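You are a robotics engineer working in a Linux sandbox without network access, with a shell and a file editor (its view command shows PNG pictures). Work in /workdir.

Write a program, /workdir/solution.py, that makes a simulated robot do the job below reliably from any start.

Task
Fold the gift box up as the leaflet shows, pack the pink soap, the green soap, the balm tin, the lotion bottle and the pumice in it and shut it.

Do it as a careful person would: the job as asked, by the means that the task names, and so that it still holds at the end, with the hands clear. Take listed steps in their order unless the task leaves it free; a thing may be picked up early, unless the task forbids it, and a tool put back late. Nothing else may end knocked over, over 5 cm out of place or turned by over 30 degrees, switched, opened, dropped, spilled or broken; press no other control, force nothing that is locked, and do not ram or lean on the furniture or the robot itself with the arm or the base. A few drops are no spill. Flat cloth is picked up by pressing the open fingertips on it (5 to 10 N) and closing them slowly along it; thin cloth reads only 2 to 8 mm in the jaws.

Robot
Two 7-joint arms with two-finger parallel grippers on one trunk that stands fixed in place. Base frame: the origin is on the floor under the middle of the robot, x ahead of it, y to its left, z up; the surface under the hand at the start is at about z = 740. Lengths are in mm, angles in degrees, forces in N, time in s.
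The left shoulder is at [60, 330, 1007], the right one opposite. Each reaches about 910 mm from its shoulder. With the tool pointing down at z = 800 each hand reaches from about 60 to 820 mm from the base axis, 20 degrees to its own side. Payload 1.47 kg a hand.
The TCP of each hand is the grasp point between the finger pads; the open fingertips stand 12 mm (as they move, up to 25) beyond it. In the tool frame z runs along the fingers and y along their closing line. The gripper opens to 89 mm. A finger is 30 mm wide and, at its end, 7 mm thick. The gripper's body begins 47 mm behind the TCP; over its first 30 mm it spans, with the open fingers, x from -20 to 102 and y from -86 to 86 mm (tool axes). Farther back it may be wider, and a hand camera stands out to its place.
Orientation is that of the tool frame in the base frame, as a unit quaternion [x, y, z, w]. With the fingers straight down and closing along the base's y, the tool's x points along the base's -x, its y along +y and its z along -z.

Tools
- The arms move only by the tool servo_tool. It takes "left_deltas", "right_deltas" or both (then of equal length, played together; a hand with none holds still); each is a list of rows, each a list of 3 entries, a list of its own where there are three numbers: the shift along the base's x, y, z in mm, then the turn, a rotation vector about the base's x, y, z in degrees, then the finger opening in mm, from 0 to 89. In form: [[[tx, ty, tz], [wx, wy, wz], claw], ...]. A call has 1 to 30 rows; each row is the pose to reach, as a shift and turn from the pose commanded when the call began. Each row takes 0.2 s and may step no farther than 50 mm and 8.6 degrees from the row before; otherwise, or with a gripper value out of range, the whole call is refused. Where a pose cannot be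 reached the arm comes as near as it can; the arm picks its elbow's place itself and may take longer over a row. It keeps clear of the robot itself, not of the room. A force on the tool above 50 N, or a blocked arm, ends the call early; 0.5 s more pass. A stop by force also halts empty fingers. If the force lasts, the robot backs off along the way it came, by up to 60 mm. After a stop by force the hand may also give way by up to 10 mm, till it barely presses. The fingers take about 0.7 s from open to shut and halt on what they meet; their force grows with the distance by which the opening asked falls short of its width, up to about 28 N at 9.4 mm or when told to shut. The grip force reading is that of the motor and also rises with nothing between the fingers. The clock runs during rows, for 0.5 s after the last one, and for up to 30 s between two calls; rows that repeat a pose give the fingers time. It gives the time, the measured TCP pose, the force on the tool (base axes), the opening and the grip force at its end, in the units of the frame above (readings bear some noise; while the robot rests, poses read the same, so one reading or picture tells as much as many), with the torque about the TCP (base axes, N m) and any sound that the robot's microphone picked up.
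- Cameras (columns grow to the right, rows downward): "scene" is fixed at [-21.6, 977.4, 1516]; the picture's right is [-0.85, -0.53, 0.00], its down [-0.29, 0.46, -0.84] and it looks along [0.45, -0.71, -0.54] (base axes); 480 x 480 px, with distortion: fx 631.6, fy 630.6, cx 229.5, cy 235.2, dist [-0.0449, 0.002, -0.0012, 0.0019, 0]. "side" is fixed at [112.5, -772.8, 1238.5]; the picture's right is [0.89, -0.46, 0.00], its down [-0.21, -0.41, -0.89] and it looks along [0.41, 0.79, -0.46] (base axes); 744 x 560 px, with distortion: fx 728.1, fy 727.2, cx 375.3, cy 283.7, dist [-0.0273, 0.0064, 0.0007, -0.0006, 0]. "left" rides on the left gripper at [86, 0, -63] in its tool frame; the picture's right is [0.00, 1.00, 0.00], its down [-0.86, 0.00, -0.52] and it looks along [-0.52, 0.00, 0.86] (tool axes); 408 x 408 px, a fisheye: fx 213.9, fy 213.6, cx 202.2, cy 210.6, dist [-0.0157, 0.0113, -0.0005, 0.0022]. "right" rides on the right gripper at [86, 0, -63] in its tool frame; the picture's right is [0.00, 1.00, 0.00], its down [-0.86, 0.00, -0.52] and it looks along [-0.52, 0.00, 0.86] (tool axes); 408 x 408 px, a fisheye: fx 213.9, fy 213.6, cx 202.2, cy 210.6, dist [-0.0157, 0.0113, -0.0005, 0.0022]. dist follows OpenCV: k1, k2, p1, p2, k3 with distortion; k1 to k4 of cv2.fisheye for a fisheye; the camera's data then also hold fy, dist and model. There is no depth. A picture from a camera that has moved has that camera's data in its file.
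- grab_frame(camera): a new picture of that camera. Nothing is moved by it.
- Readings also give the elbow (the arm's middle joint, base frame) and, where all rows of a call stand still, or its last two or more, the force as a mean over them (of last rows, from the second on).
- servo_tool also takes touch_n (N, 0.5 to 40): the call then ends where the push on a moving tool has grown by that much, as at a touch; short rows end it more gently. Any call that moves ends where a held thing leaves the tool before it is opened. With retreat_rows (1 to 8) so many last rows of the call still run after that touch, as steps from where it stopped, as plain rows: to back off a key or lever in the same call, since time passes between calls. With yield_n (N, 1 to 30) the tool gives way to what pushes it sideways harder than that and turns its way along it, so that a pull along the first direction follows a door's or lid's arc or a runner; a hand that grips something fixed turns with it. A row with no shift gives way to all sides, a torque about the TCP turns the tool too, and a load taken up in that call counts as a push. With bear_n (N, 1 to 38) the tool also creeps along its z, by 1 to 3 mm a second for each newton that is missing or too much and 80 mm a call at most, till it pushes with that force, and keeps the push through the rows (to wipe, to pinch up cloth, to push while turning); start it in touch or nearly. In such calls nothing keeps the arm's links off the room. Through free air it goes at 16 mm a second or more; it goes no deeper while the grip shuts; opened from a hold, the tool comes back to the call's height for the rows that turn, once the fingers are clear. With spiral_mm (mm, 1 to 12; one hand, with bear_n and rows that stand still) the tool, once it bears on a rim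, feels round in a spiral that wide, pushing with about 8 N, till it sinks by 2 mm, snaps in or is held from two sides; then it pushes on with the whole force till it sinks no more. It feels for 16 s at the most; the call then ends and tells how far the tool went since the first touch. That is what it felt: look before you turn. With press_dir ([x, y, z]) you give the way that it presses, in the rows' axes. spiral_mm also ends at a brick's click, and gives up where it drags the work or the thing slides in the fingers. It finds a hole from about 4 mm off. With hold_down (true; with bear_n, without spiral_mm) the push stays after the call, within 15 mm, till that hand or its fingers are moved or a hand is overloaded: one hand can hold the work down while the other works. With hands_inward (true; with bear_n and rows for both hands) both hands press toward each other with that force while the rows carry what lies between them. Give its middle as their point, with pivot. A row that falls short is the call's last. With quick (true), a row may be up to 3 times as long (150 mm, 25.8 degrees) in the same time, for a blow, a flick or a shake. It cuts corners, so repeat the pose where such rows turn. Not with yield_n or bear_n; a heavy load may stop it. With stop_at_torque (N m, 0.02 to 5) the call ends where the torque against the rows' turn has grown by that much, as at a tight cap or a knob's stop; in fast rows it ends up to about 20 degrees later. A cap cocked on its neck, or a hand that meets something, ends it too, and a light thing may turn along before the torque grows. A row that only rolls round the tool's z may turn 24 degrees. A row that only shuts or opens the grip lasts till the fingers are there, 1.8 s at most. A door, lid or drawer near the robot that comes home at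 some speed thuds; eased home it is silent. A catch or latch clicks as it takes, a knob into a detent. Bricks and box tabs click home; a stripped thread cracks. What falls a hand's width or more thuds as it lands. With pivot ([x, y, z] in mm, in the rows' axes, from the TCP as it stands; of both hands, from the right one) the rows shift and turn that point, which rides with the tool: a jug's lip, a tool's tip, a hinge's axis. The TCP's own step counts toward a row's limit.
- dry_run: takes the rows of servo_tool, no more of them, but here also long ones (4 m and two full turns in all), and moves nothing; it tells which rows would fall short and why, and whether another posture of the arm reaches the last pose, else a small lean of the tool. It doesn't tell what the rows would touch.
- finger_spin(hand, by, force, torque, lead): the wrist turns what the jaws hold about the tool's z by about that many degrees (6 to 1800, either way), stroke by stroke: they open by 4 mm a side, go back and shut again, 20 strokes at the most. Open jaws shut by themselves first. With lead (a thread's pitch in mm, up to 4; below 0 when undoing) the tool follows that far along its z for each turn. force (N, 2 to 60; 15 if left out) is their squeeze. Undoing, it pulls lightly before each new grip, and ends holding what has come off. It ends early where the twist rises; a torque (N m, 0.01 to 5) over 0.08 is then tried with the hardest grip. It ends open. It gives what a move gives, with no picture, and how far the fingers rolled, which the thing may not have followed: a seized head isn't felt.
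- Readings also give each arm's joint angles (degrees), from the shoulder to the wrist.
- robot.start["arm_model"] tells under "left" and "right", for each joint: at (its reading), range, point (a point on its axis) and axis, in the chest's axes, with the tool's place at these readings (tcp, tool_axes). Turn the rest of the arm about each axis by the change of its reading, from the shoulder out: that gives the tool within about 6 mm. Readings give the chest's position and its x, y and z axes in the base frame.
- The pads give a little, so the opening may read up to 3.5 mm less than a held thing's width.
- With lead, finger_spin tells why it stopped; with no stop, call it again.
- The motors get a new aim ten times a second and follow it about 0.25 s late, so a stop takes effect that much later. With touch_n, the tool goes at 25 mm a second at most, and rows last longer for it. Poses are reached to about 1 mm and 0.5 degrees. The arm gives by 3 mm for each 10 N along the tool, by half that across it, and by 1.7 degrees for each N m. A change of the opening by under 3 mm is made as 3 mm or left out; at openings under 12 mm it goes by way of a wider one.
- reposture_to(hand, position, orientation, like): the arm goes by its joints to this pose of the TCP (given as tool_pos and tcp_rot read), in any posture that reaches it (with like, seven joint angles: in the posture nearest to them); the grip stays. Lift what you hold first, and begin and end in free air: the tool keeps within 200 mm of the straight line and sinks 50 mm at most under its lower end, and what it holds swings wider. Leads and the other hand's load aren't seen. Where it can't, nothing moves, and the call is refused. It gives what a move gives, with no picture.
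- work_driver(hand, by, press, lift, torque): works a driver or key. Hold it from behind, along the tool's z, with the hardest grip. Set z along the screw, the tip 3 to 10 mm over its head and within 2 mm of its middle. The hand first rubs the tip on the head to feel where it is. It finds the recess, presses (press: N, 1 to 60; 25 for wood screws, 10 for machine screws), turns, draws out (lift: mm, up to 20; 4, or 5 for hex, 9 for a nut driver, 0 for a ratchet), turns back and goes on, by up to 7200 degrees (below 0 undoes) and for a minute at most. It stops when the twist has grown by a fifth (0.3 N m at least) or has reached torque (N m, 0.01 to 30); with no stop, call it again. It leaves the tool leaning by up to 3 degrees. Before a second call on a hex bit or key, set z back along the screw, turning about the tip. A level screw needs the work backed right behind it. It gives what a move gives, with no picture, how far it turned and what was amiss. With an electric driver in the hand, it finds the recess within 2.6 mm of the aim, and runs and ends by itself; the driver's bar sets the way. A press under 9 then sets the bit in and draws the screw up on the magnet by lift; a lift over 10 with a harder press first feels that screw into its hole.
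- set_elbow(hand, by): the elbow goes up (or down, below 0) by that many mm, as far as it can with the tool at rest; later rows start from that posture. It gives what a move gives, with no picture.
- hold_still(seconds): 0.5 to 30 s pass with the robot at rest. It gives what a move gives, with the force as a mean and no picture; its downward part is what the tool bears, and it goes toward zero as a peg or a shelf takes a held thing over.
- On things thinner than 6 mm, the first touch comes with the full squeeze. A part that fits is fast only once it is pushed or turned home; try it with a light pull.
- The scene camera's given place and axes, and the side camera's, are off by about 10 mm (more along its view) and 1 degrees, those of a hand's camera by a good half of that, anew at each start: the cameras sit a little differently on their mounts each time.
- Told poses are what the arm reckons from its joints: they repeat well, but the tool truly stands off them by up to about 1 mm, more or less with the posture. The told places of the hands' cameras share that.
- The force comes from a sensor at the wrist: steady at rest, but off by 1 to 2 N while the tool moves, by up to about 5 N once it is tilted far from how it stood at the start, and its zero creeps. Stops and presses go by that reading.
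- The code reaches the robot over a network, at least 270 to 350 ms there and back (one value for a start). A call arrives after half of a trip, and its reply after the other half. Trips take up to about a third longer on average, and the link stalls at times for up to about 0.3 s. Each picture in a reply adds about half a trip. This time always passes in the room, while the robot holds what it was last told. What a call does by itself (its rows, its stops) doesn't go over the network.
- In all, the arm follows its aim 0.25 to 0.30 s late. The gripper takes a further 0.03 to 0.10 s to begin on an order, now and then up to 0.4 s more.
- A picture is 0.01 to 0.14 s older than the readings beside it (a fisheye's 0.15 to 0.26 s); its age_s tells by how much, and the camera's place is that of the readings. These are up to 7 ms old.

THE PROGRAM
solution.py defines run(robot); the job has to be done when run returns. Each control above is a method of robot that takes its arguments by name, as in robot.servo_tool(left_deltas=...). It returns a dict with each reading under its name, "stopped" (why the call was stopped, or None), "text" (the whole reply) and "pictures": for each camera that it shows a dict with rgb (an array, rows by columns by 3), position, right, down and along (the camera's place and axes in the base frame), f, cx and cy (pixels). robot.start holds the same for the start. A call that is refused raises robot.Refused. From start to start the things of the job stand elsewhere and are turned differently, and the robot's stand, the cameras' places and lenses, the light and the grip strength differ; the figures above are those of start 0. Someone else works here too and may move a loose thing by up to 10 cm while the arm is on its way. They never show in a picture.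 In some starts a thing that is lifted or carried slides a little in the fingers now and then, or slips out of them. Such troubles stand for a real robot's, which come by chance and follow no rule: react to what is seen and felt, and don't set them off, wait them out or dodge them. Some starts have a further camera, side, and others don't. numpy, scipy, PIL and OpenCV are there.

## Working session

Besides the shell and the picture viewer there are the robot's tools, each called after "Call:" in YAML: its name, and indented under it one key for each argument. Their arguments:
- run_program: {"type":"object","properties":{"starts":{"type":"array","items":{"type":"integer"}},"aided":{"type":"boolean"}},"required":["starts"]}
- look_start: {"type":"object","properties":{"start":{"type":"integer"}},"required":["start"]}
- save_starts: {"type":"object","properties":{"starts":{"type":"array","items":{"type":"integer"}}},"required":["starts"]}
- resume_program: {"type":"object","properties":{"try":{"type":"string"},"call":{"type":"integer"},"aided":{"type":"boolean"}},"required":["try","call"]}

Start 0 reads:
time: 0.0
left_tool_pos: [456.5, 77.0, 999.6]
left_tcp_rot: [0.0, 1.0, 0.0, -0.001]
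left_contact_force: [0.0, 0.0, 0.0]
left_torque: [0.0, 0.0, 0.0]
left_width: 88.8
left_gripper_force: 0.0
left_joint angles: [28.5, -1.0, 3.9, 112.7, 0.1, 68.4, -147.5]
left_elbow: [100.1, 304.1, 1300.9]
right_tool_pos: [420.9, -328.3, 1042.6]
right_tcp_rot: [0.0, 1.0, 0.0, -0.001]
right_contact_force: [0.0, 0.0, 0.0]
right_torque: [0.0, 0.0, 0.0]
right_width: 88.8
right_gripper_force: 0.1
right_joint angles: [-65.0, -39.7, 48.3, 125.2, 28.6, 84.6, 152.8]
right_elbow: [28.2, -168.0, 1254.9]
chest position: [-0.0, 0.2, 1006.9]
chest axes: [[1.0, -0.0004, 0.0], [0.0004, 1.0, 0.0], [0.0, 0.0, 1.0]]
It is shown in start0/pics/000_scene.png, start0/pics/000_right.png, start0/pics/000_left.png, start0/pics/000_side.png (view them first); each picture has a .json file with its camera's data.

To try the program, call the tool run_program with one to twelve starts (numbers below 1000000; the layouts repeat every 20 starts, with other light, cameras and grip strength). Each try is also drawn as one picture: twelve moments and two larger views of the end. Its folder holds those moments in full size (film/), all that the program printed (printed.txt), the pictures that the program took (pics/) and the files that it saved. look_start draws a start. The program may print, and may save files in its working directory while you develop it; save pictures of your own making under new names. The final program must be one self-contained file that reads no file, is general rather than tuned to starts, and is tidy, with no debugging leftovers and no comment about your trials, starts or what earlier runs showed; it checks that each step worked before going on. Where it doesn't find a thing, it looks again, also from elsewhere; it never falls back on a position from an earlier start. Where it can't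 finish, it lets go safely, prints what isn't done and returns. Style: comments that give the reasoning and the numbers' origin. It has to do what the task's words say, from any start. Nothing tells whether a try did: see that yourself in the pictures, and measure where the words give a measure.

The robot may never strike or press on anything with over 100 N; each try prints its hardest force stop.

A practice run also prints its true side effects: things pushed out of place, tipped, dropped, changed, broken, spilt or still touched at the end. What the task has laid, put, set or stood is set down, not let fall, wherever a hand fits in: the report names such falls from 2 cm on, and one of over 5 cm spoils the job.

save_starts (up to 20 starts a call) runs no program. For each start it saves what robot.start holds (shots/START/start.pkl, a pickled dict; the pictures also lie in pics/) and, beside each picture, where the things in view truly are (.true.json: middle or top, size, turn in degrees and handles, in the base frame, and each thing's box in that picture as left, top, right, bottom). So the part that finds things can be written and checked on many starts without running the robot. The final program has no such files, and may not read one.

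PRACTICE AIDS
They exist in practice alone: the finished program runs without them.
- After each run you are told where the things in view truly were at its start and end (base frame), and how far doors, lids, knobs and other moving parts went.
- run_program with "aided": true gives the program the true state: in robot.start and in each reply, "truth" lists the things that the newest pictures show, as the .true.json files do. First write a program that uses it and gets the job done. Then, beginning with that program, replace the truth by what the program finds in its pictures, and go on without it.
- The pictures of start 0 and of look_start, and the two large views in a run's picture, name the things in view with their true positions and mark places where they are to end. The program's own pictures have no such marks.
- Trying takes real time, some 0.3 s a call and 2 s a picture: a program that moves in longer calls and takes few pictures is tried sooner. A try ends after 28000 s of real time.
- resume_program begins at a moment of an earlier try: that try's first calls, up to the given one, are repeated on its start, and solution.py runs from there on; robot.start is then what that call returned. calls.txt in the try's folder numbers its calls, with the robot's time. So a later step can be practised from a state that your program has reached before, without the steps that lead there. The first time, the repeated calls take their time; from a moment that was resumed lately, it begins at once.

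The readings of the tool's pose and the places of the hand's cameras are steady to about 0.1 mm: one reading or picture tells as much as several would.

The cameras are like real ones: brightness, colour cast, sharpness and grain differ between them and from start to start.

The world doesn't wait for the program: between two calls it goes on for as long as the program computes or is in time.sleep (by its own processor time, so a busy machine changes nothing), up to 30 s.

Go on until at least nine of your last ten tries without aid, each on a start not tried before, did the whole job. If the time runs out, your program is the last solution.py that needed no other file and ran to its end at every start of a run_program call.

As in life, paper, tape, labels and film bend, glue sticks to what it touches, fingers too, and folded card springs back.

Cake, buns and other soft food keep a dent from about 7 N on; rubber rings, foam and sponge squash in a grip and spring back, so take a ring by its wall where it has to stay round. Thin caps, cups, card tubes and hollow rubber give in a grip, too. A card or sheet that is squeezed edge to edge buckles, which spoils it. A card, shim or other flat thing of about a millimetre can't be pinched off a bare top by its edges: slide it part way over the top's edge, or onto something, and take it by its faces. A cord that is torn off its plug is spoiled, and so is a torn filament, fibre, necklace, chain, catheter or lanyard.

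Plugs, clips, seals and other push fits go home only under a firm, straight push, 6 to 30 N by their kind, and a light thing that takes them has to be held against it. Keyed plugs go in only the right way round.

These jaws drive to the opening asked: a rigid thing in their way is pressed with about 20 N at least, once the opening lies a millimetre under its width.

```bash
cd /workdir; ls -laR . | head -50; cat start0/pics/*.json; nproc; free -g; python3 -V; pip list 2>/dev/null
```

```text
.:
total 16
drwxr-xr-x  4 agent agent 4096 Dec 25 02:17 .
drwxr-xr-x 22 root  root  4096 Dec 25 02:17 ..
drwxr-xr-x  2 agent agent 4096 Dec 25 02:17 pics
drwxr-xr-x  3 agent agent 4096 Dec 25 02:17 start0

./pics:
total 8
drwxr-xr-x 2 agent agent 4096 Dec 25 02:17 .
drwxr-xr-x 4 agent agent 4096 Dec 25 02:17 ..

./start0:
total 12
drwxr-xr-x 3 agent agent 4096 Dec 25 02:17 .
drwxr-xr-x 4 agent agent 4096 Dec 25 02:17 ..
drwxr-xr-x 2 agent agent 4096 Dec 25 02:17 pics

./start0/pics:
total 1424
drwxr-xr-x 2 agent agent   4096 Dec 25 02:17 .
drwxr-xr-x 3 agent agent   4096 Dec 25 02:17 ..
-rw-r--r-- 1 agent agent    269 Jan  1  1970 000_left.json
-rw-r--r-- 1 agent agent 223324 Jan  1  1970 000_left.png
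-rw-r--r-- 1 agent agent    272 Jan  1  1970 000_right.json
-rw-r--r-- 1 agent agent 264127 Jan  1  1970 000_right.png
-rw-r--r-- 1 agent agent    271 Jan  1  1970 000_scene.json
-rw-r--r-- 1 agent agent 363938 Jan  1  1970 000_scene.png
-rw-r--r-- 1 agent agent    273 Jan  1  1970 000_side.json
-rw-r--r-- 1 agent agent 575837 Jan  1  1970 000_side.png
{"position": [370.0, 76.8, 1063.3], "right": [-0.0014, 1.0, -0.0022], "down": [0.8568, 0.0023, 0.5157], "along": [0.5157, -0.0012, -0.8568], "f": 213.9, "cx": 202.2, "cy": 210.6, "fy": 213.6, "dist": [-0.0157, 0.0113, -0.0005, 0.0022], "model": "fisheye", "age_s": 0.2}{"position": [334.6, -329.6, 1104.1], "right": [-0.0014, 1.0, -0.0014], "down": [0.8571, 0.002, 0.5151], "along": [0.5151, -0.0005, -0.8571], "f": 213.9, "cx": 202.2, "cy": 210.6, "fy": 213.6, "dist": [-0.0157, 0.0113, -0.0005, 0.0022], "model": "fisheye", "age_s": 0.177}{"position": [-21.6, 977.4, 1516.0], "right": [-0.8455, -0.534, 0.0], "down": [-0.29, 0.4591, -0.8397], "along": [0.4484, -0.7099, -0.543], "f": 631.6, "cx": 229.5, "cy": 235.2, "fy": 630.6, "dist": [-0.0449, 0.002, -0.0012, 0.0019, 0], "model": "radial", "age_s": 0.082}{"position": [112.5, -772.8, 1238.5], "right": [0.8887, -0.4584, 0.0], "down": [-0.211, -0.4091, -0.8878], "along": [0.407, 0.789, -0.4603], "f": 728.1, "cx": 375.3, "cy": 283.7, "fy": 727.2, "dist": [-0.0273, 0.0064, 0.0007, -0.0006, 0], "model": "radial", "age_s": 0.081}2
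               total        used        free      shared  buff/cache   available
Mem:               3           0           3           0           0           3
Swap:              0           0           0
Python 3.13.15
```

View /workdir/start0/pics/000_scene.png

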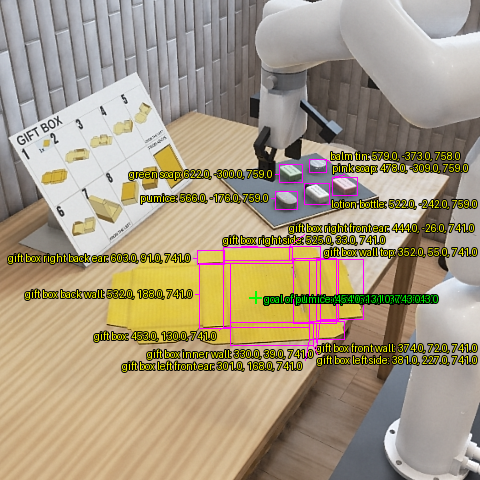

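View /workdir/start0/pics/000_side.png

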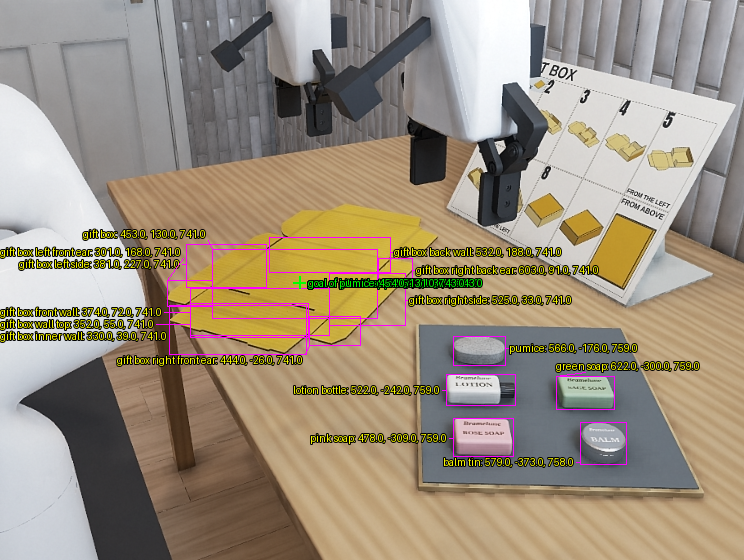

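View /workdir/start0/pics/000_left.png

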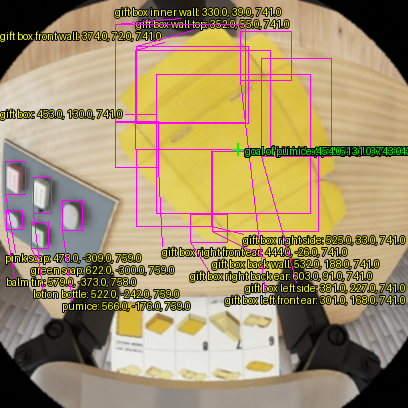

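View /workdir/start0/pics/000_right.png

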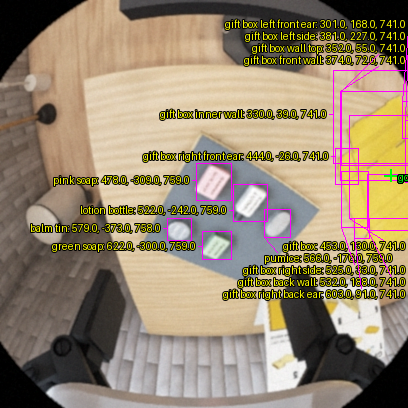

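Call:
save_starts:
  starts: [0,1,2,3,4,5,6,7,8,9,10,11,12,13,14,15,16,17,18,19]

```text
shots/0: start.pkl, pics/000_scene.true.json, pics/000_right.true.json, pics/000_left.true.json, pics/000_side.true.json
shots/1: start.pkl, pics/000_scene.true.json, pics/000_right.true.json, pics/000_left.true.json, pics/000_side.true.json
shots/2: start.pkl, pics/000_scene.true.json, pics/000_right.true.json, pics/000_left.true.json, pics/000_side.true.json
shots/3: start.pkl, pics/000_scene.true.json, pics/000_right.true.json, pics/000_left.true.json, pics/000_side.true.json
shots/4: start.pkl, pics/000_scene.true.json, pics/000_right.true.json, pics/000_left.true.json, pics/000_side.true.json
shots/5: start.pkl, pics/000_scene.true.json, pics/000_right.true.json, pics/000_left.true.json, pics/000_side.true.json
shots/6: start.pkl, pics/000_scene.true.json, pics/000_right.true.json, pics/000_left.true.json, pics/000_side.true.json
shots/7: start.pkl, pics/000_scene.true.json, pics/000_right.true.json, pics/000_left.true.json, pics/000_side.true.json
shots/8: start.pkl, pics/000_scene.true.json, pics/000_right.true.json, pics/000_left.true.json, pics/000_side.true.json
shots/9: start.pkl, pics/000_scene.true.json, pics/000_right.true.json, pics/000_left.true.json, pics/000_side.true.json
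shots/10: start.pkl, pics/000_scene.true.json, pics/000_right.true.json, pics/000_left.true.json, pics/000_side.true.json
shots/11: start.pkl, pics/000_scene.true.json, pics/000_right.true.json, pics/000_left.true.json, pics/000_side.true.json
shots/12: start.pkl, pics/000_scene.true.json, pics/000_right.true.json, pics/000_left.true.json, pics/000_side.true.json
shots/13: start.pkl, pics/000_scene.true.json, pics/000_right.true.json, pics/000_left.true.json, pics/000_side.true.json
shots/14: start.pkl, pics/000_scene.true.json, pics/000_right.true.json, pics/000_left.true.json, pics/000_side.true.json
shots/15: start.pkl, pics/000_scene.true.json, pics/000_right.true.json, pics/000_left.true.json, pics/000_side.true.json
shots/16: start.pkl, pics/000_scene.true.json, pics/000_right.true.json, pics/000_left.true.json, pics/000_side.true.json
shots/17: start.pkl, pics/000_scene.true.json, pics/000_right.true.json, pics/000_left.true.json, pics/000_side.true.json
shots/18: start.pkl, pics/000_scene.true.json, pics/000_right.true.json, pics/000_left.true.json, pics/000_side.true.json
shots/19: start.pkl, pics/000_scene.true.json, pics/000_right.true.json, pics/000_left.true.json, pics/000_side.true.json
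```

```bash
cd /workdir; ls shots/0 shots/0/pics; for f in shots/0/pics/*.true.json; do echo $f; cat $f; echo; done; python3 -c "
import pickle
s=pickle.load(open('shots/0/start.pkl','rb'))
for k,v in s.items():
    if k=='pictures':
        for c,p in v.items(): print(c,{a:(b if a!='rgb' else b.shape) for a,b in p.items()})
    else: print(k,v)
"
```

```text
shots/0:
pics
start.pkl

shots/0/pics:
000_left.json
000_left.png
000_left.true.json
000_right.json
000_right.png
000_right.true.json
000_scene.json
000_scene.png
000_scene.true.json
000_side.json
000_side.png
000_side.true.json
shots/0/pics/000_left.true.json
{"time_s": 0.0, "things": [{"name": "gift box", "centre": [453.0, 130.0, 741.0], "size": [193.0, 148.0, 3.0], "yaw": -54.0, "tilt": 0, "foot_top_z": [740.0, 743.0], "box": [156, 74, 310, 213]}, {"name": "pink soap", "centre": [478.0, -309.0, 759.0], "size": [56.0, 38.0, 20.0], "yaw": -30.0, "tilt": 0, "foot_top_z": [749.0, 769.0], "box": [5, 161, 25, 194]}, {"name": "gift box inside", "top": [454.0, 131.0, 743.0], "size": [166.0, 111.0], "yaw": -54.0}, {"name": "green soap", "centre": [622.0, -300.0, 759.0], "size": [56.0, 38.0, 20.0], "yaw": -30.0, "tilt": 0, "foot_top_z": [749.0, 769.0], "box": [31, 222, 48, 248]}, {"name": "balm tin", "centre": [579.0, -373.0, 758.0], "size": [44.0, 44.0, 19.0], "yaw": -30.0, "tilt": 0, "foot_top_z": [749.0, 768.0], "box": [6, 210, 22, 229]}, {"name": "lotion bottle", "centre": [522.0, -242.0, 759.0], "size": [74.0, 32.0, 21.0], "yaw": -30.0, "tilt": 0, "foot_top_z": [749.0, 770.0], "box": [33, 177, 51, 213]}, {"name": "pumice", "centre": [566.0, -176.0, 759.0], "size": [61.0, 38.0, 20.0], "yaw": -30.0, "tilt": 0, "foot_top_z": [749.0, 769.0], "box": [62, 200, 82, 230]}, {"name": "gift box right side", "centre": [525.0, 33.0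, 741.0], "moves": "turns", "axis": [-0.8, -0.59, 0.0], "pivot": [510.0, 52.0, 741.0], "now": 0.0, "shut_open": [90.0, 0.0], "box": [136, 149, 211, 226]}, {"name": "gift box front wall", "centre": [374.0, 72.0, 741.0], "moves": "turns", "axis": [-0.59, 0.8, 0.0], "pivot": [393.0, 86.0, 741.0], "now": -0.0, "shut_open": [90.0, 0.0], "box": [135, 50, 270, 149]}, {"name": "gift box right front ear", "centre": [444.0, -26.0, 741.0], "handles": [[423.0, -36.0, 741.0]], "moves": "turns", "axis": [-0.59, 0.8, 0.0], "pivot": [468.0, -9.0, 741.0], "now": -0.0, "shut_open": [90.0, 0.0], "box": [115, 121, 158, 167]}, {"name": "gift box wall top", "centre": [352.0, 55.0, 741.0], "moves": "turns", "axis": [-0.59, 0.8, 0.0], "pivot": [355.0, 58.0, 741.0], "now": -0.0, "shut_open": [90.0, 0.0], "box": [136, 46, 248, 123]}, {"name": "gift box inner wall", "centre": [330.0, 39.0, 741.0], "handles": [[318.0, 30.0, 741.0]], "moves": "turns", "axis": [-0.59, 0.8, 0.0], "pivot": [349.0, 53.0, 741.0], "now": -0.0, "shut_open": [90.0, 0.0], "box": [115, 24, 245, 122]}, {"name": "gift box back wall", "centre": [532.0, 188.0, 741.0], "moves": "turns", "axis": [0.59, -0.8, 0.0], "pivot": [512.0, 174.0, 741.0], "now": -0.0, "shut_open": [90.0, 0.0], "box": [212, 151, 318, 231]}, {"name": "gift box right back ear", "centre": [603.0, 91.0, 741.0], "handles": [[617.0, 107.0, 741.0]], "moves": "turns", "axis": [0.59, -0.8, 0.0], "pivot": [582.0, 75.0, 741.0], "now": 0.0, "shut_open": [90.0, 0.0], "box": [190, 214, 227, 242]}, {"name": "gift box left side", "centre": [381.0, 227.0, 741.0], "moves": "turns", "axis": [0.8, 0.59, 0.0], "pivot": [396.0, 208.0, 741.0], "now": 0.0, "shut_open": [90.0, 0.0], "box": [261, 58, 331, 156]}, {"name": "gift box left front ear", "centre": [301.0, 168.0, 741.0], "handles":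 [[288.0, 146.0, 741.0]], "moves": "turns", "axis": [-0.59, 0.8, 0.0], "pivot": [324.0, 186.0, 741.0], "now": -0.0, "shut_open": [90.0, 0.0], "box": [240, 31, 291, 80]}]}
shots/0/pics/000_right.true.json
{"time_s": 0.0, "things": [{"name": "gift box", "centre": [453.0, 130.0, 741.0], "size": [193.0, 148.0, 3.0], "yaw": -54.0, "tilt": 0, "foot_top_z": [740.0, 743.0], "box": [349, 115, 418, 218]}, {"name": "pink soap", "centre": [478.0, -309.0, 759.0], "size": [56.0, 38.0, 20.0], "yaw": -30.0, "tilt": 0, "foot_top_z": [749.0, 769.0], "box": [196, 163, 231, 200]}, {"name": "gift box inside", "top": [454.0, 131.0, 743.0], "size": [166.0, 111.0], "yaw": -54.0}, {"name": "green soap", "centre": [622.0, -300.0, 759.0], "size": [56.0, 38.0, 20.0], "yaw": -30.0, "tilt": 0, "foot_top_z": [749.0, 769.0], "box": [202, 231, 231, 259]}, {"name": "balm tin", "centre": [579.0, -373.0, 758.0], "size": [44.0, 44.0, 19.0], "yaw": -30.0, "tilt": 0, "foot_top_z": [749.0, 768.0], "box": [167, 218, 191, 240]}, {"name": "lotion bottle", "centre": [522.0, -242.0, 759.0], "size": [74.0, 32.0, 21.0], "yaw": -30.0, "tilt": 0, "foot_top_z": [749.0, 770.0], "box": [233, 184, 267, 221]}, {"name": "pumice", "centre": [566.0, -176.0, 759.0], "size": [61.0, 38.0, 20.0], "yaw": -30.0, "tilt": 0, "foot_top_z": [749.0, 769.0], "box": [264, 209, 290, 237]}, {"name": "gift box right side", "centre": [525.0, 33.0, 741.0], "moves": "turns", "axis": [-0.8, -0.59, 0.0], "pivot": [510.0, 52.0, 741.0], "now": 0.0, "shut_open": [90.0, 0.0], "box": [341, 171, 368, 227]}, {"name": "gift box front wall", "centre": [374.0, 72.0, 741.0], "moves": "turns", "axis": [-0.59, 0.8, 0.0], "pivot": [393.0, 86.0, 741.0], "now": -0.0, "shut_open": [90.0, 0.0], "box": [340, 91, 417, 180]}, {"name": "gift box right front ear", "centre":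 [444.0, -26.0, 741.0], "handles": [[423.0, -36.0, 741.0]], "moves": "turns", "axis": [-0.59, 0.8, 0.0], "pivot": [468.0, -9.0, 741.0], "now": -0.0, "shut_open": [90.0, 0.0], "box": [335, 148, 358, 184]}, {"name": "gift box wall top", "centre": [352.0, 55.0, 741.0], "moves": "turns", "axis": [-0.59, 0.8, 0.0], "pivot": [355.0, 58.0, 741.0], "now": -0.0, "shut_open": [90.0, 0.0], "box": [341, 91, 415, 165]}, {"name": "gift box inner wall", "centre": [330.0, 39.0, 741.0], "handles": [[318.0, 30.0, 741.0]], "moves": "turns", "axis": [-0.59, 0.8, 0.0], "pivot": [349.0, 53.0, 741.0], "now": -0.0, "shut_open": [90.0, 0.0], "box": [333, 70, 414, 163]}, {"name": "gift box back wall", "centre": [532.0, 188.0, 741.0], "moves": "turns", "axis": [0.59, -0.8, 0.0], "pivot": [512.0, 174.0, 741.0], "now": -0.0, "shut_open": [90.0, 0.0], "box": [367, 174, 415, 230]}, {"name": "gift box right back ear", "centre": [603.0, 91.0, 741.0], "handles": [[617.0, 107.0, 741.0]], "moves": "turns", "axis": [0.59, -0.8, 0.0], "pivot": [582.0, 75.0, 741.0], "now": 0.0, "shut_open": [90.0, 0.0], "box": [354, 218, 369, 238]}, {"name": "gift box left side", "centre": [381.0, 227.0, 741.0], "moves": "turns", "axis": [0.8, 0.59, 0.0], "pivot": [396.0, 208.0, 741.0], "now": 0.0, "shut_open": [90.0, 0.0], "box": [405, 120, 428, 182]}, {"name": "gift box left front ear", "centre": [301.0, 168.0, 741.0], "handles": [[288.0, 146.0, 741.0]], "moves": "turns", "axis": [-0.59, 0.8, 0.0], "pivot": [324.0, 186.0, 741.0], "now": -0.0, "shut_open": [90.0, 0.0], "box": [402, 101, 423, 138]}]}
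shots/0/pics/000_scene.true.json
{"time_s": 0.0, "things": [{"name": "gift box", "centre": [453.0, 130.0, 741.0], "size": [193.0, 148.0, 3.0], "yaw": -54.0, "tilt": 0, "foot_top_z": [740.0, 743.0], "box": [223, 260, 309, 327]}, {"name": "pink soap", "centre": [478.0, -309.0, 759.0], "size": [56.0, 38.0, 20.0], "yaw": -30.0, "tilt": 0, "foot_top_z": [749.0, 769.0], "box": [332, 177, 357, 195]}, {"name": "gift box inside", "top": [454.0, 131.0, 743.0], "size": [166.0, 111.0], "yaw": -54.0}, {"name": "green soap", "centre": [622.0, -300.0, 759.0], "size": [56.0, 38.0, 20.0], "yaw": -30.0, "tilt": 0, "foot_top_z": [749.0, 769.0], "box": [279, 164, 302, 182]}, {"name": "balm tin", "centre": [579.0, -373.0, 758.0], "size": [44.0, 44.0, 19.0], "yaw": -30.0, "tilt": 0, "foot_top_z": [749.0, 768.0], "box": [309, 159, 326, 172]}, {"name": "lotion bottle", "centre": [522.0, -242.0, 759.0], "size": [74.0, 32.0, 21.0], "yaw": -30.0, "tilt": 0, "foot_top_z": [749.0, 770.0], "box": [304, 183, 329, 204]}, {"name": "pumice", "centre": [566.0, -176.0, 759.0], "size": [61.0, 38.0, 20.0], "yaw": -30.0, "tilt": 0, "foot_top_z": [749.0, 769.0], "box": [275, 191, 297, 209]}, {"name": "gift box right side", "centre": [525.0, 33.0, 741.0], "moves": "turns", "axis": [-0.8, -0.59, 0.0], "pivot": [510.0, 52.0, 741.0], "now": 0.0, "shut_open": [90.0, 0.0], "box": [223, 247, 292, 263]}, {"name": "gift box front wall", "centre": [374.0, 72.0, 741.0], "moves": "turns", "axis": [-0.59, 0.8, 0.0], "pivot": [393.0, 86.0, 741.0], "now": -0.0, "shut_open": [90.0, 0.0], "box": [293, 258, 336, 323]}, {"name": "gift box right front ear", "centre": [444.0, -26.0, 741.0], "handles": [[423.0, -36.0, 741.0]], "moves": "turns", "axis": [-0.59, 0.8, 0.0], "pivot": [468.0, -9.0, 741.0], "now": -0.0, "shut_open": [90.0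, 0.0], "box": [289, 246, 320, 260]}, {"name": "gift box wall top", "centre": [352.0, 55.0, 741.0], "moves": "turns", "axis": [-0.59, 0.8, 0.0], "pivot": [355.0, 58.0, 741.0], "now": -0.0, "shut_open": [90.0, 0.0], "box": [316, 259, 338, 320]}, {"name": "gift box inner wall", "centre": [330.0, 39.0, 741.0], "handles": [[318.0, 30.0, 741.0]], "moves": "turns", "axis": [-0.59, 0.8, 0.0], "pivot": [349.0, 53.0, 741.0], "now": -0.0, "shut_open": [90.0, 0.0], "box": [320, 259, 363, 319]}, {"name": "gift box back wall", "centre": [532.0, 188.0, 741.0], "moves": "turns", "axis": [0.59, -0.8, 0.0], "pivot": [512.0, 174.0, 741.0], "now": -0.0, "shut_open": [90.0, 0.0], "box": [199, 263, 230, 328]}, {"name": "gift box right back ear", "centre": [603.0, 91.0, 741.0], "handles": [[617.0, 107.0, 741.0]], "moves": "turns", "axis": [0.59, -0.8, 0.0], "pivot": [582.0, 75.0, 741.0], "now": 0.0, "shut_open": [90.0, 0.0], "box": [197, 250, 224, 264]}, {"name": "gift box left side", "centre": [381.0, 227.0, 741.0], "moves": "turns", "axis": [0.8, 0.59, 0.0], "pivot": [396.0, 208.0, 741.0], "now": 0.0, "shut_open": [90.0, 0.0], "box": [230, 322, 313, 345]}, {"name": "gift box left front ear", "centre": [301.0, 168.0, 741.0], "handles": [[288.0, 146.0, 741.0]], "moves": "turns", "axis": [-0.59, 0.8, 0.0], "pivot": [324.0, 186.0, 741.0], "now": -0.0, "shut_open": [90.0, 0.0], "box": [309, 321, 344, 339]}]}
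shots/0/pics/000_side.true.json
{"time_s": 0.0, "things": [{"name": "gift box", "centre": [453.0, 130.0, 741.0], "size": [193.0, 148.0, 3.0], "yaw": -54.0, "tilt": 0, "foot_top_z": [740.0, 743.0], "box": [212, 249, 377, 318]}, {"name": "pink soap", "centre": [478.0, -309.0, 759.0], "size": [56.0, 38.0, 20.0], "yaw": -30.0, "tilt": 0, "foot_top_z": [749.0, 769.0], "box": [453, 418, 513, 456]}, {"name": "gift box inside", "top": [454.0, 131.0, 743.0], "size": [166.0, 111.0], "yaw": -54.0}, {"name": "green soap", "centre": [622.0, -300.0, 759.0], "size": [56.0, 38.0, 20.0], "yaw": -30.0, "tilt": 0, "foot_top_z": [749.0, 769.0], "box": [556, 376, 614, 409]}, {"name": "balm tin", "centre": [579.0, -373.0, 758.0], "size": [44.0, 44.0, 19.0], "yaw": -30.0, "tilt": 0, "foot_top_z": [749.0, 768.0], "box": [580, 422, 626, 464]}, {"name": "lotion bottle", "centre": [522.0, -242.0, 759.0], "size": [74.0, 32.0, 21.0], "yaw": -30.0, "tilt": 0, "foot_top_z": [749.0, 770.0], "box": [446, 374, 515, 405]}, {"name": "pumice", "centre": [566.0, -176.0, 759.0], "size": [61.0, 38.0, 20.0], "yaw": -30.0, "tilt": 0, "foot_top_z": [749.0, 769.0], "box": [453, 336, 505, 365]}, {"name": "gift box right side", "centre": [525.0, 33.0, 741.0], "moves": "turns", "axis": [-0.8, -0.59, 0.0], "pivot": [510.0, 52.0, 741.0], "now": 0.0, "shut_open": [90.0, 0.0], "box": [329, 273, 405, 325]}, {"name": "gift box front wall", "centre": [374.0, 72.0, 741.0], "moves": "turns", "axis": [-0.59, 0.8, 0.0], "pivot": [393.0, 86.0, 741.0], "now": -0.0, "shut_open": [90.0, 0.0], "box": [190, 288, 329, 335]}, {"name": "gift box right front ear", "centre": [444.0, -26.0, 741.0], "handles": [[423.0, -36.0, 741.0]], "moves": "turns", "axis": [-0.59, 0.8, 0.0], "pivot": [468.0, -9.0, 741.0], "now": -0.0, "shut_open": [90.0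, 0.0], "box": [309, 316, 360, 345]}, {"name": "gift box wall top", "centre": [352.0, 55.0, 741.0], "moves": "turns", "axis": [-0.59, 0.8, 0.0], "pivot": [355.0, 58.0, 741.0], "now": -0.0, "shut_open": [90.0, 0.0], "box": [190, 303, 308, 337]}, {"name": "gift box inner wall", "centre": [330.0, 39.0, 741.0], "handles": [[318.0, 30.0, 741.0]], "moves": "turns", "axis": [-0.59, 0.8, 0.0], "pivot": [349.0, 53.0, 741.0], "now": -0.0, "shut_open": [90.0, 0.0], "box": [169, 305, 306, 354]}, {"name": "gift box back wall", "centre": [532.0, 188.0, 741.0], "moves": "turns", "axis": [0.59, -0.8, 0.0], "pivot": [512.0, 174.0, 741.0], "now": -0.0, "shut_open": [90.0, 0.0], "box": [269, 237, 390, 272]}, {"name": "gift box right back ear", "centre": [603.0, 91.0, 741.0], "handles": [[617.0, 107.0, 741.0]], "moves": "turns", "axis": [0.59, -0.8, 0.0], "pivot": [582.0, 75.0, 741.0], "now": 0.0, "shut_open": [90.0, 0.0], "box": [378, 258, 412, 279]}, {"name": "gift box left side", "centre": [381.0, 227.0, 741.0], "moves": "turns", "axis": [0.8, 0.59, 0.0], "pivot": [396.0, 208.0, 741.0], "now": 0.0, "shut_open": [90.0, 0.0], "box": [186, 244, 266, 287]}, {"name": "gift box left front ear", "centre": [301.0, 168.0, 741.0], "handles": [[288.0, 146.0, 741.0]], "moves": "turns", "axis": [-0.59, 0.8, 0.0], "pivot": [324.0, 186.0, 741.0], "now": -0.0, "shut_open": [90.0, 0.0], "box": [167, 280, 212, 306]}]}
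stopped None
text time: 0.0
left_tool_pos: [456.5, 77.0, 999.6]
left_tcp_rot: [0.0, 1.0, 0.0, -0.001]
left_contact_force: [0.0, 0.0, 0.0]
left_torque: [0.0, 0.0, 0.0]
left_width: 88.8
left_gripper_force: 0.0
left_joint angles: [28.5, -1.0, 3.9, 112.7, 0.1, 68.4, -147.5]
left_elbow: [100.1, 304.1, 1300.9]
right_tool_pos: [420.9, -328.3, 1042.6]
right_tcp_rot: [0.0, 1.0, 0.0, -0.001]
right_contact_force: [0.0, 0.0, 0.0]
right_torque: [0.0, 0.0, 0.0]
right_width: 88.8
right_gripper_force: 0.1
right_joint angles: [-65.0, -39.7, 48.3, 125.2, 28.6, 84.6, 152.8]
right_elbow: [28.2, -168.0, 1254.9]
chest position: [-0.0, 0.2, 1006.9]
chest axes: [[1.0, -0.0004, 0.0], [0.0004, 1.0, 0.0], [0.0, 0.0, 1.0]]
time 0.0
left_tool_pos [456.5, 77.0, 999.6]
left_tcp_rot [0.0, 1.0, 0.0, -0.001]
left_contact_force [0.0, 0.0, 0.0]
left_torque [0.0, 0.0, 0.0]
left_width 88.8
left_gripper_force 0.0
left_joint angles [28.5, -1.0, 3.9, 112.7, 0.1, 68.4, -147.5]
left_elbow [100.1, 304.1, 1300.9]
right_tool_pos [420.9, -328.3, 1042.6]
right_tcp_rot [0.0, 1.0, 0.0, -0.001]
right_contact_force [0.0, 0.0, 0.0]
right_torque [0.0, 0.0, 0.0]
right_width 88.8
right_gripper_force 0.1
right_joint angles [-65.0, -39.7, 48.3, 125.2, 28.6, 84.6, 152.8]
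right_elbow [28.2, -168.0, 1254.9]
chest position [-0.0, 0.2, 1006.9]
chest axes [[1.0, -0.0004, 0.0], [0.0004, 1.0, 0.0], [0.0, 0.0, 1.0]]
scene {'position': array([ -21.6,  977.4, 1516. ]), 'right': array([-0.8455, -0.534 ,  0.    ]), 'down': array([-0.29  ,  0.4591, -0.8397]), 'along': array([ 0.4484, -0.7099, -0.543 ]), 'f': 631.6, 'cx': 229.5, 'cy': 235.2, 'fy': 630.6, 'dist': array([-0.0449,  0.002 , -0.0012,  0.0019,  0.    ]), 'model': 'radial', 'age_s': 0.082, 'rgb': (480, 480, 3)}
right {'position': array([ 334.6, -329.6, 1104.1]), 'right': array([-0.0014,  1.    , -0.0014]), 'down': array([0.8571, 0.002 , 0.5151]), 'along': array([ 5.151e-01, -5.000e-04, -8.571e-01]), 'f': 213.9, 'cx': 202.2, 'cy': 210.6, 'fy': 213.6, 'dist': array([-0.0157,  0.0113, -0.0005,  0.0022]), 'model': 'fisheye', 'age_s': 0.177, 'rgb': (408, 408, 3)}
left {'position': array([ 370. ,   76.8, 1063.3]), 'right': array([-0.0014,  1.    , -0.0022]), 'down': array([0.8568, 0.0023, 0.5157]), 'along': array([ 0.5157, -0.0012, -0.8568]), 'f': 213.9, 'cx': 202.2, 'cy': 210.6, 'fy': 213.6, 'dist': array([-0.0157,  0.0113, -0.0005,  0.0022]), 'model': 'fisheye', 'age_s': 0.2, 'rgb': (408, 408, 3)}
side {'position': array([ 112.5, -772.8, 1238.5]), 'right': array([ 0.8887, -0.4584,  0.    ]), 'down': array([-0.211 , -0.4091, -0.8878]), 'along': array([ 0.407 ,  0.789 , -0.4603]), 'f': 728.1, 'cx': 375.3, 'cy': 283.7, 'fy': 727.2, 'dist': array([-0.0273,  0.0064,  0.0007, -0.0006,  0.    ]), 'model': 'radial', 'age_s': 0.081, 'rgb': (560, 744, 3)}
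arm_model {'left': {'at': [28.51, -0.99, 3.94, 112.65, 0.12, 68.37, -147.53], 'range': [[-175.0, 175.0], [-116.0, 118.0], [-175.0, 175.0], [-3.0, 181.0], [-175.0, 175.0], [-95.0, 178.0], [-175.0, 175.0]], 'point': [[60.0, 330.0, 0.0], [60.0, 330.0, 0.0], [55.6, 332.4, 293.0], [99.9, 304.2, 293.9], [392.6, 118.1, 239.4], [392.6, 118.1, 239.4], [456.7, 77.4, 142.4]], 'axis': [[0.0, 0.0, -1.0], [0.4774, 0.8787, 0.0], [0.0151, -0.0082, -0.9999], [0.5366, 0.8438, 0.0012], [-0.7845, 0.4983, 0.3692], [0.5359, 0.8443, -0.0008], [0.0009, 0.0003, 1.0]], 'slides': [False, False, False, False, False, False, False], 'tcp': [456.6, 77.3, -7.4], 'tool_axes': [[-1.0, -0.0011, 0.0009], [-0.0011, 1.0, -0.0003], [-0.0009, -0.0003, -1.0]]}, 'right': {'at': [-64.98, -39.73, 48.31, 125.2, 28.64, 84.58, 152.77], 'range': [[-175.0, 175.0], [-116.0, 118.0], [-175.0, 175.0], [-3.0, 181.0], [-175.0, 175.0], [-95.0, 178.0], [-175.0, 175.0]], 'point': [[60.0, -330.0, 0.0], [60.0, -330.0, 0.0], [-19.2, -160.3, 225.3], [27.7, -168.0, 247.7], [353.7, -293.6, 282.5], [353.7, -293.6, 282.5], [421.2, -328.3, 185.4]], 'axis': [[0.0, 0.0, 1.0], [0.9061, 0.423, 0.0], [-0.2704, 0.5792, 0.7691], [0.3598, 0.8017, -0.4773], [0.8856, -0.4545, -0.0958], [0.4565, 0.8897, -0.0002], [-0.0014, 0.0005, -1.0]], 'slides': [False, False, False, False, False, False, False], 'tcp': [421.0, -328.2, 35.6], 'tool_axes': [[-1.0, -0.0011, 0.0014], [-0.0011, 1.0, 0.0005], [-0.0014, 0.0005, -1.0]]}}
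```

```bash
cd /workdir; cat > t_sum.py <<'E'
import pickle, json, glob, numpy as np
for i in range(20):
    s=pickle.load(open(f'shots/{i}/start.pkl','rb'))
    T={}
    for f in glob.glob(f'shots/{i}/pics/*.true.json'):
        for t in json.load(open(f))['things']: T[t['name']]=t
    print('==',i,list(s['pictures']),s['left_tool_pos'],s['right_tool_pos'],s['chest position'], s['left_tcp_rot'], s['right_tcp_rot'])
    for n in ['gift box','gift box inside','pink soap','green soap','balm tin','lotion bottle','pumice']:
        t=T.get(n)
        if t: print('  ',n,t.get('centre',t.get('top')),t['size'],t['yaw'])
    print('  others',[n for n in T if not n.startswith('gift box') and n not in ['pink soap','green soap','balm tin','lotion bottle','pumice']], len(T))
E
python3 t_sum.py
python3 - <<'E'
from PIL import Image
import glob
W=Image.new('RGB',(480*5,480*4))
for i in range(20):
    W.paste(Image.open(f'/workdir/shots/{i}/pics/000_scene.png').resize((480,480)),(480*(i%5),480*(i//5)))
W.save('/workdir/m_scene.png')
W=Image.new('RGB',(408*5,408*4))
for i in range(20):
    W.paste(Image.open(f'/workdir/shots/{i}/pics/000_left.png'),(408*(i%5),408*(i//5)))
W.save('/workdir/m_left.png')
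E
```

```text
== 0 ['scene', 'right', 'left', 'side'] [456.5, 77.0, 999.6] [420.9, -328.3, 1042.6] [-0.0, 0.2, 1006.9] [0.0, 1.0, 0.0, -0.001] [0.0, 1.0, 0.0, -0.001]
   gift box [453.0, 130.0, 741.0] [193.0, 148.0, 3.0] -54.0
   gift box inside [454.0, 131.0, 743.0] [166.0, 111.0] -54.0
   pink soap [478.0, -309.0, 759.0] [56.0, 38.0, 20.0] -30.0
   green soap [622.0, -300.0, 759.0] [56.0, 38.0, 20.0] -30.0
   balm tin [579.0, -373.0, 758.0] [44.0, 44.0, 19.0] -30.0
   lotion bottle [522.0, -242.0, 759.0] [74.0, 32.0, 21.0] -30.0
   pumice [566.0, -176.0, 759.0] [61.0, 38.0, 20.0] -30.0
  others [] 16
== 1 ['scene', 'right', 'left', 'side'] [433.2, 164.1, 1000.2] [415.8, -203.0, 1023.1] [-0.1, 0.2, 1007.1] [0.001, 1.0, -0.001, 0.001] [0.001, 1.0, 0.0, 0.0]
   gift box [415.0, 181.0, 741.0] [193.0, 148.0, 3.0] -68.0
   gift box inside [416.0, 182.0, 743.0] [166.0, 111.0] -68.0
   pink soap [388.0, -167.0, 759.0] [56.0, 38.0, 20.0] -56.0
   green soap [521.0, -222.0, 759.0] [56.0, 38.0, 20.0] -56.0
   balm tin [451.0, -270.0, 758.0] [44.0, 44.0, 19.0] -56.0
   lotion bottle [457.0, -127.0, 759.0] [74.0, 32.0, 21.0] -56.0
   pumice [526.0, -86.0, 759.0] [61.0, 38.0, 20.0] -56.0
  others [] 16
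== 2 ['scene', 'right', 'left', 'side'] [507.4, 94.4, 1003.8] [476.6, -289.0, 998.5] [-0.0, -0.1, 1007.0] [0.0, 1.0, 0.0, 0.0] [0.0, 1.0, 0.0, 0.0]
   gift box [433.0, 160.0, 741.0] [193.0, 148.0, 3.0] -115.0
   gift box inside [435.0, 159.0, 743.0] [166.0, 111.0] -115.0
   pink soap [545.0, -208.0, 759.0] [56.0, 38.0, 20.0] 173.0
   green soap [416.0, -273.0, 759.0] [56.0, 38.0, 20.0] 173.0
   balm tin [426.0, -188.0, 758.0] [44.0, 44.0, 19.0] 173.0
   lotion bottle [530.0, -287.0, 759.0] [74.0, 32.0, 21.0] 173.0
   pumice [515.0, -365.0, 759.0] [61.0, 38.0, 20.0] 173.0
  others [] 16
== 3 ['scene', 'right', 'left', 'side'] [421.0, 191.5, 1034.5] [432.0, -166.0, 1061.6] [0.0, -0.0, 1007.1] [0.0, 1.0, 0.0, 0.0] [0.0, 1.0, 0.001, 0.001]
   gift box [479.0, 242.0, 741.0] [193.0, 148.0, 3.0] -57.0
   gift box inside [480.0, 243.0, 743.0] [166.0, 111.0] -57.0
   pink soap [599.0, -132.0, 759.0] [56.0, 38.0, 20.0] 110.0
   green soap [484.0, -45.0, 759.0] [56.0, 38.0, 20.0] 110.0
   balm tin [564.0, -17.0, 758.0] [44.0, 44.0, 19.0] 110.0
   lotion bottle [522.0, -154.0, 759.0] [74.0, 32.0, 21.0] 110.0
   pumice [445.0, -176.0, 759.0] [61.0, 38.0, 20.0] 110.0
  others [] 16
== 4 ['scene', 'right', 'left', 'side'] [442.4, 135.8, 1024.7] [395.5, -240.5, 1045.1] [0.0, -0.0, 1006.8] [0.001, 1.0, -0.001, 0.001] [0.001, 1.0, 0.0, 0.001]
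   gift box [478.0, 228.0, 741.0] [193.0, 148.0, 3.0] -66.0
   gift box inside [480.0, 229.0, 743.0] [166.0, 111.0] -66.0
   pink soap [414.0, -244.0, 759.0] [56.0, 38.0, 20.0] -46.0
   green soap [555.0, -274.0, 759.0] [56.0, 38.0, 20.0] -46.0
   balm tin [495.0, -333.0, 758.0] [44.0, 44.0, 19.0] -46.0
   lotion bottle [475.0, -192.0, 759.0] [74.0, 32.0, 21.0] -46.0
   pumice [536.0, -139.0, 759.0] [61.0, 38.0, 20.0] -46.0
  others [] 16
== 5 ['scene', 'right', 'left', 'side'] [453.3, 282.1, 992.3] [368.6, -130.2, 1078.2] [-0.1, 0.1, 1007.2] [0.0, 1.0, 0.0, 0.0] [0.001, 1.0, 0.0, -0.001]
   gift box [371.0, 322.0, 741.0] [193.0, 148.0, 3.0] -73.0
   gift box inside [372.0, 322.0, 743.0] [166.0, 111.0] -73.0
   pink soap [462.0, -200.0, 759.0] [56.0, 38.0, 20.0] 24.0
   green soap [540.0, -79.0, 759.0] [56.0, 38.0, 20.0] 24.0
   balm tin [574.0, -156.0, 758.0] [44.0, 44.0, 19.0] 24.0
   lotion bottle [435.0, -125.0, 759.0] [74.0, 32.0, 21.0] 24.0
   pumice [407.0, -50.0, 759.0] [61.0, 38.0, 20.0] 24.0
  others [] 16
== 6 ['scene', 'right', 'left', 'side'] [424.6, 183.9, 1064.8] [461.1, -253.0, 1016.8] [-0.0, 0.0, 1006.8] [0.0, 1.0, 0.0, 0.0] [0.001, 1.0, 0.0, 0.0]
   gift box [478.0, 248.0, 741.0] [193.0, 148.0, 3.0] -86.0
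   gift box inside [479.0, 248.0, 743.0] [166.0, 111.0] -86.0
   pink soap [527.0, -84.0, 759.0] [56.0, 38.0, 20.0] 160.0
   green soap [387.0, -119.0, 759.0] [56.0, 38.0, 20.0] 160.0
   balm tin [416.0, -39.0, 758.0] [44.0, 44.0, 19.0] 160.0
   lotion bottle [496.0, -158.0, 759.0] [74.0, 32.0, 21.0] 160.0
   pumice [464.0, -231.0, 759.0] [61.0, 38.0, 20.0] 160.0
  others [] 16
== 7 ['scene', 'right', 'left', 'side'] [443.4, 128.6, 1045.2] [598.9, -269.8, 1004.1] [0.1, 0.0, 1007.1] [0.001, 1.0, 0.0, -0.002] [0.001, 1.0, 0.001, 0.002]
   gift box [484.0, 152.0, 741.0] [193.0, 148.0, 3.0] -110.0
   gift box inside [486.0, 152.0, 743.0] [166.0, 111.0] -110.0
   pink soap [591.0, -130.0, 759.0] [56.0, 38.0, 20.0] 179.0
   green soap [470.0, -208.0, 759.0] [56.0, 38.0, 20.0] 179.0
   balm tin [472.0, -123.0, 758.0] [44.0, 44.0, 19.0] 179.0
   lotion bottle [585.0, -209.0, 759.0] [74.0, 32.0, 21.0] 179.0
   pumice [579.0, -289.0, 759.0] [61.0, 38.0, 20.0] 179.0
  others [] 16
== 8 ['scene', 'right', 'left', 'side'] [376.1, 109.3, 1077.1] [429.8, -172.1, 1047.8] [0.1, 0.1, 1006.9] [0.0, 1.0, 0.0, 0.0] [0.001, 1.0, -0.001, 0.0]
   gift box [421.0, 260.0, 741.0] [193.0, 148.0, 3.0] -81.0
   gift box inside [423.0, 260.0, 743.0] [166.0, 111.0] -81.0
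   pink soap [443.0, -287.0, 759.0] [56.0, 38.0, 20.0] 54.0
   green soap [448.0, -143.0, 759.0] [56.0, 38.0, 20.0] 54.0
   balm tin [517.0, -192.0, 758.0] [44.0, 44.0, 19.0] 54.0
   lotion bottle [381.0, -236.0, 759.0] [74.0, 32.0, 21.0] 54.0
   pumice [319.0, -185.0, 759.0] [61.0, 38.0, 20.0] 54.0
  others [] 16
== 9 ['scene', 'right', 'left', 'side'] [389.1, 46.3, 1051.5] [549.7, -330.2, 966.4] [-0.0, 0.0, 1007.1] [0.0, 1.0, 0.0, 0.0] [0.001, 1.0, 0.0, 0.001]
   gift box [348.0, 236.0, 741.0] [193.0, 148.0, 3.0] -42.0
   gift box inside [349.0, 237.0, 743.0] [166.0, 111.0] -42.0
   pink soap [302.0, -280.0, 759.0] [56.0, 38.0, 20.0] -38.0
   green soap [446.0, -290.0, 759.0] [56.0, 38.0, 20.0] -38.0
   balm tin [394.0, -357.0, 758.0] [44.0, 44.0, 19.0] -38.0
   lotion bottle [355.0, -220.0, 759.0] [74.0, 32.0, 21.0] -38.0
   pumice [408.0, -160.0, 759.0] [61.0, 38.0, 20.0] -38.0
  others [] 16
== 10 ['scene', 'right', 'left', 'side'] [470.8, 252.9, 986.4] [485.4, -228.8, 1001.8] [-0.1, -0.0, 1007.0] [0.0, 1.0, 0.001, 0.001] [0.001, 1.0, 0.001, 0.001]
   gift box [479.0, 269.0, 741.0] [193.0, 148.0, 3.0] -53.0
   gift box inside [481.0, 271.0, 743.0] [166.0, 111.0] -53.0
   pink soap [522.0, -214.0, 759.0] [56.0, 38.0, 20.0] 21.0
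   green soap [605.0, -96.0, 759.0] [56.0, 38.0, 20.0] 21.0
   balm tin [636.0, -175.0, 758.0] [44.0, 44.0, 19.0] 21.0
   lotion bottle [498.0, -137.0, 759.0] [74.0, 32.0, 21.0] 21.0
   pumice [474.0, -61.0, 759.0] [61.0, 38.0, 20.0] 21.0
  others [] 16
== 11 ['scene', 'right', 'left', 'side'] [397.0, 238.4, 1053.0] [443.0, -134.9, 1054.3] [-0.1, -0.1, 1007.1] [0.0, 1.0, 0.0, 0.0] [0.0, 1.0, 0.0, 0.0]
   gift box [366.0, 291.0, 741.0] [193.0, 148.0, 3.0] -63.0
   gift box inside [367.0, 292.0, 743.0] [166.0, 111.0] -63.0
   pink soap [335.0, -36.0, 759.0] [56.0, 38.0, 20.0] -73.0
   green soap [446.0, -128.0, 759.0] [56.0, 38.0, 20.0] -73.0
   balm tin [364.0, -152.0, 758.0] [44.0, 44.0, 19.0] -73.0
   lotion bottle [413.0, -18.0, 759.0] [74.0, 32.0, 21.0] -73.0
   pumice [491.0, 0.0, 759.0] [61.0, 38.0, 20.0] -73.0
  others [] 16
== 12 ['scene', 'right', 'left', 'side'] [427.4, 178.0, 1059.4] [343.1, -613.2, 1083.6] [-0.0, 0.0, 1007.0] [0.0, 1.0, 0.0, 0.0] [0.0, 1.0, 0.0, 0.0]
   gift box [462.0, 222.0, 741.0] [193.0, 148.0, 3.0] 17.0
   gift box inside [461.0, 224.0, 743.0] [166.0, 111.0] 17.0
   pink soap [602.0, -85.0, 759.0] [56.0, 38.0, 20.0] -147.0
   green soap [544.0, -218.0, 759.0] [56.0, 38.0, 20.0] -147.0
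   balm tin [498.0, -146.0, 758.0] [44.0, 44.0, 19.0] -147.0
   lotion bottle [641.0, -155.0, 759.0] [74.0, 32.0, 21.0] -147.0
   pumice [680.0, -225.0, 759.0] [61.0, 38.0, 20.0] -147.0
  others [] 16
== 13 ['scene', 'right', 'left', 'side'] [419.4, 195.0, 1082.5] [560.6, -216.5, 981.5] [0.2, -0.0, 1007.1] [0.0, 1.0, 0.0, 0.0] [0.0, 1.0, 0.0, 0.0]
   gift box [401.0, 265.0, 741.0] [193.0, 148.0, 3.0] -78.0
   gift box inside [403.0, 265.0, 743.0] [166.0, 111.0] -78.0
   pink soap [374.0, -7.0, 759.0] [56.0, 38.0, 20.0] -120.0
   green soap [384.0, -151.0, 759.0] [56.0, 38.0, 20.0] -120.0
   balm tin [310.0, -109.0, 758.0] [44.0, 44.0, 19.0] -120.0
   lotion bottle [441.0, -51.0, 759.0] [74.0, 32.0, 21.0] -120.0
   pumice [508.0, -94.0, 759.0] [61.0, 38.0, 20.0] -120.0
  others [] 16
== 14 ['scene', 'right', 'left', 'side'] [452.3, 97.4, 1028.4] [484.4, -323.6, 1017.1] [-0.0, 0.1, 1007.0] [0.001, 1.0, 0.0, 0.0] [0.001, 1.0, -0.001, 0.001]
   gift box [475.0, 157.0, 741.0] [193.0, 148.0, 3.0] -17.0
   gift box inside [476.0, 159.0, 743.0] [166.0, 111.0] -17.0
   pink soap [526.0, -119.0, 759.0] [56.0, 38.0, 20.0] -155.0
   green soap [452.0, -242.0, 759.0] [56.0, 38.0, 20.0] -155.0
   balm tin [416.0, -165.0, 758.0] [44.0, 44.0, 19.0] -155.0
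   lotion bottle [556.0, -193.0, 759.0] [74.0, 32.0, 21.0] -155.0
   pumice [585.0, -268.0, 759.0] [61.0, 38.0, 20.0] -155.0
  others [] 16
== 15 ['scene', 'right', 'left', 'side'] [392.0, 246.0, 1069.5] [438.5, -148.9, 1003.2] [0.1, 0.2, 1007.0] [0.0, 1.0, 0.0, -0.001] [0.001, 1.0, 0.0, 0.0]
   gift box [431.0, 297.0, 741.0] [193.0, 148.0, 3.0] -91.0
   gift box inside [433.0, 297.0, 743.0] [166.0, 111.0] -91.0
   pink soap [332.0, -74.0, 759.0] [56.0, 38.0, 20.0] -57.0
   green soap [464.0, -131.0, 759.0] [56.0, 38.0, 20.0] -57.0
   balm tin [393.0, -177.0, 758.0] [44.0, 44.0, 19.0] -57.0
   lotion bottle [402.0, -34.0, 759.0] [74.0, 32.0, 21.0] -57.0
   pumice [472.0, 5.0, 759.0] [61.0, 38.0, 20.0] -57.0
  others [] 16
== 16 ['scene', 'right', 'left', 'side'] [390.8, -26.0, 1064.6] [402.2, -438.9, 1082.6] [-0.1, 0.0, 1007.1] [0.001, 1.0, 0.0, 0.0] [0.001, 1.0, 0.0, 0.0]
   gift box [439.0, 58.0, 741.0] [193.0, 148.0, 3.0] -66.0
   gift box inside [441.0, 59.0, 743.0] [166.0, 111.0] -66.0
   pink soap [442.0, -409.0, 759.0] [56.0, 38.0, 20.0] 27.0
   green soap [513.0, -284.0, 759.0] [56.0, 38.0, 20.0] 27.0
   balm tin [551.0, -360.0, 758.0] [44.0, 44.0, 19.0] 27.0
   lotion bottle [410.0, -335.0, 759.0] [74.0, 32.0, 21.0] 27.0
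   pumice [379.0, -262.0, 759.0] [61.0, 38.0, 20.0] 27.0
  others [] 16
== 17 ['scene', 'right', 'left', 'side'] [457.0, 70.3, 998.5] [416.7, -333.4, 1014.3] [-0.1, -0.0, 1007.0] [0.002, 1.0, 0.0, 0.0] [-0.001, 1.0, 0.0, 0.001]
   gift box [427.0, 86.0, 741.0] [193.0, 148.0, 3.0] -62.0
   gift box inside [428.0, 87.0, 743.0] [166.0, 111.0] -62.0
   pink soap [407.0, -176.0, 759.0] [56.0, 38.0, 20.0] -109.0
   green soap [443.0, -316.0, 759.0] [56.0, 38.0, 20.0] -109.0
   balm tin [363.0, -288.0, 758.0] [44.0, 44.0, 19.0] -109.0
   lotion bottle [481.0, -207.0, 759.0] [74.0, 32.0, 21.0] -109.0
   pumice [555.0, -238.0, 759.0] [61.0, 38.0, 20.0] -109.0
  others [] 16
== 18 ['scene', 'right', 'left', 'side'] [435.2, 155.9, 1058.8] [425.3, -181.0, 1009.3] [0.1, -0.1, 1007.0] [0.001, 1.0, 0.0, 0.0] [-0.001, 1.0, 0.0, 0.0]
   gift box [435.0, 225.0, 741.0] [193.0, 148.0, 3.0] -37.0
   gift box inside [436.0, 227.0, 743.0] [166.0, 111.0] -37.0
   pink soap [509.0, -49.0, 759.0] [56.0, 38.0, 20.0] -161.0
   green soap [421.0, -164.0, 759.0] [56.0, 38.0, 20.0] -161.0
   balm tin [394.0, -84.0, 758.0] [44.0, 44.0, 19.0] -161.0
   lotion bottle [530.0, -127.0, 759.0] [74.0, 32.0, 21.0] -161.0
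   pumice [551.0, -204.0, 759.0] [61.0, 38.0, 20.0] -161.0
  others [] 16
== 19 ['scene', 'right', 'left', 'side'] [366.0, 139.8, 1077.8] [546.1, -326.3, 1003.6] [0.2, 0.0, 1006.9] [0.0, 1.0, 0.0, 0.0] [0.0, 1.0, 0.0, 0.0]
   gift box [452.0, 239.0, 741.0] [193.0, 148.0, 3.0] -118.0
   gift box inside [454.0, 238.0, 743.0] [166.0, 111.0] -118.0
   pink soap [603.0, -171.0, 759.0] [56.0, 38.0, 20.0] 135.0
   green soap [461.0, -143.0, 759.0] [56.0, 38.0, 20.0] 135.0
   balm tin [521.0, -83.0, 758.0] [44.0, 44.0, 19.0] 135.0
   lotion bottle [543.0, -225.0, 759.0] [74.0, 32.0, 21.0] 135.0
   pumice [483.0, -278.0, 759.0] [61.0, 38.0, 20.0] 135.0
  others [] 16
```

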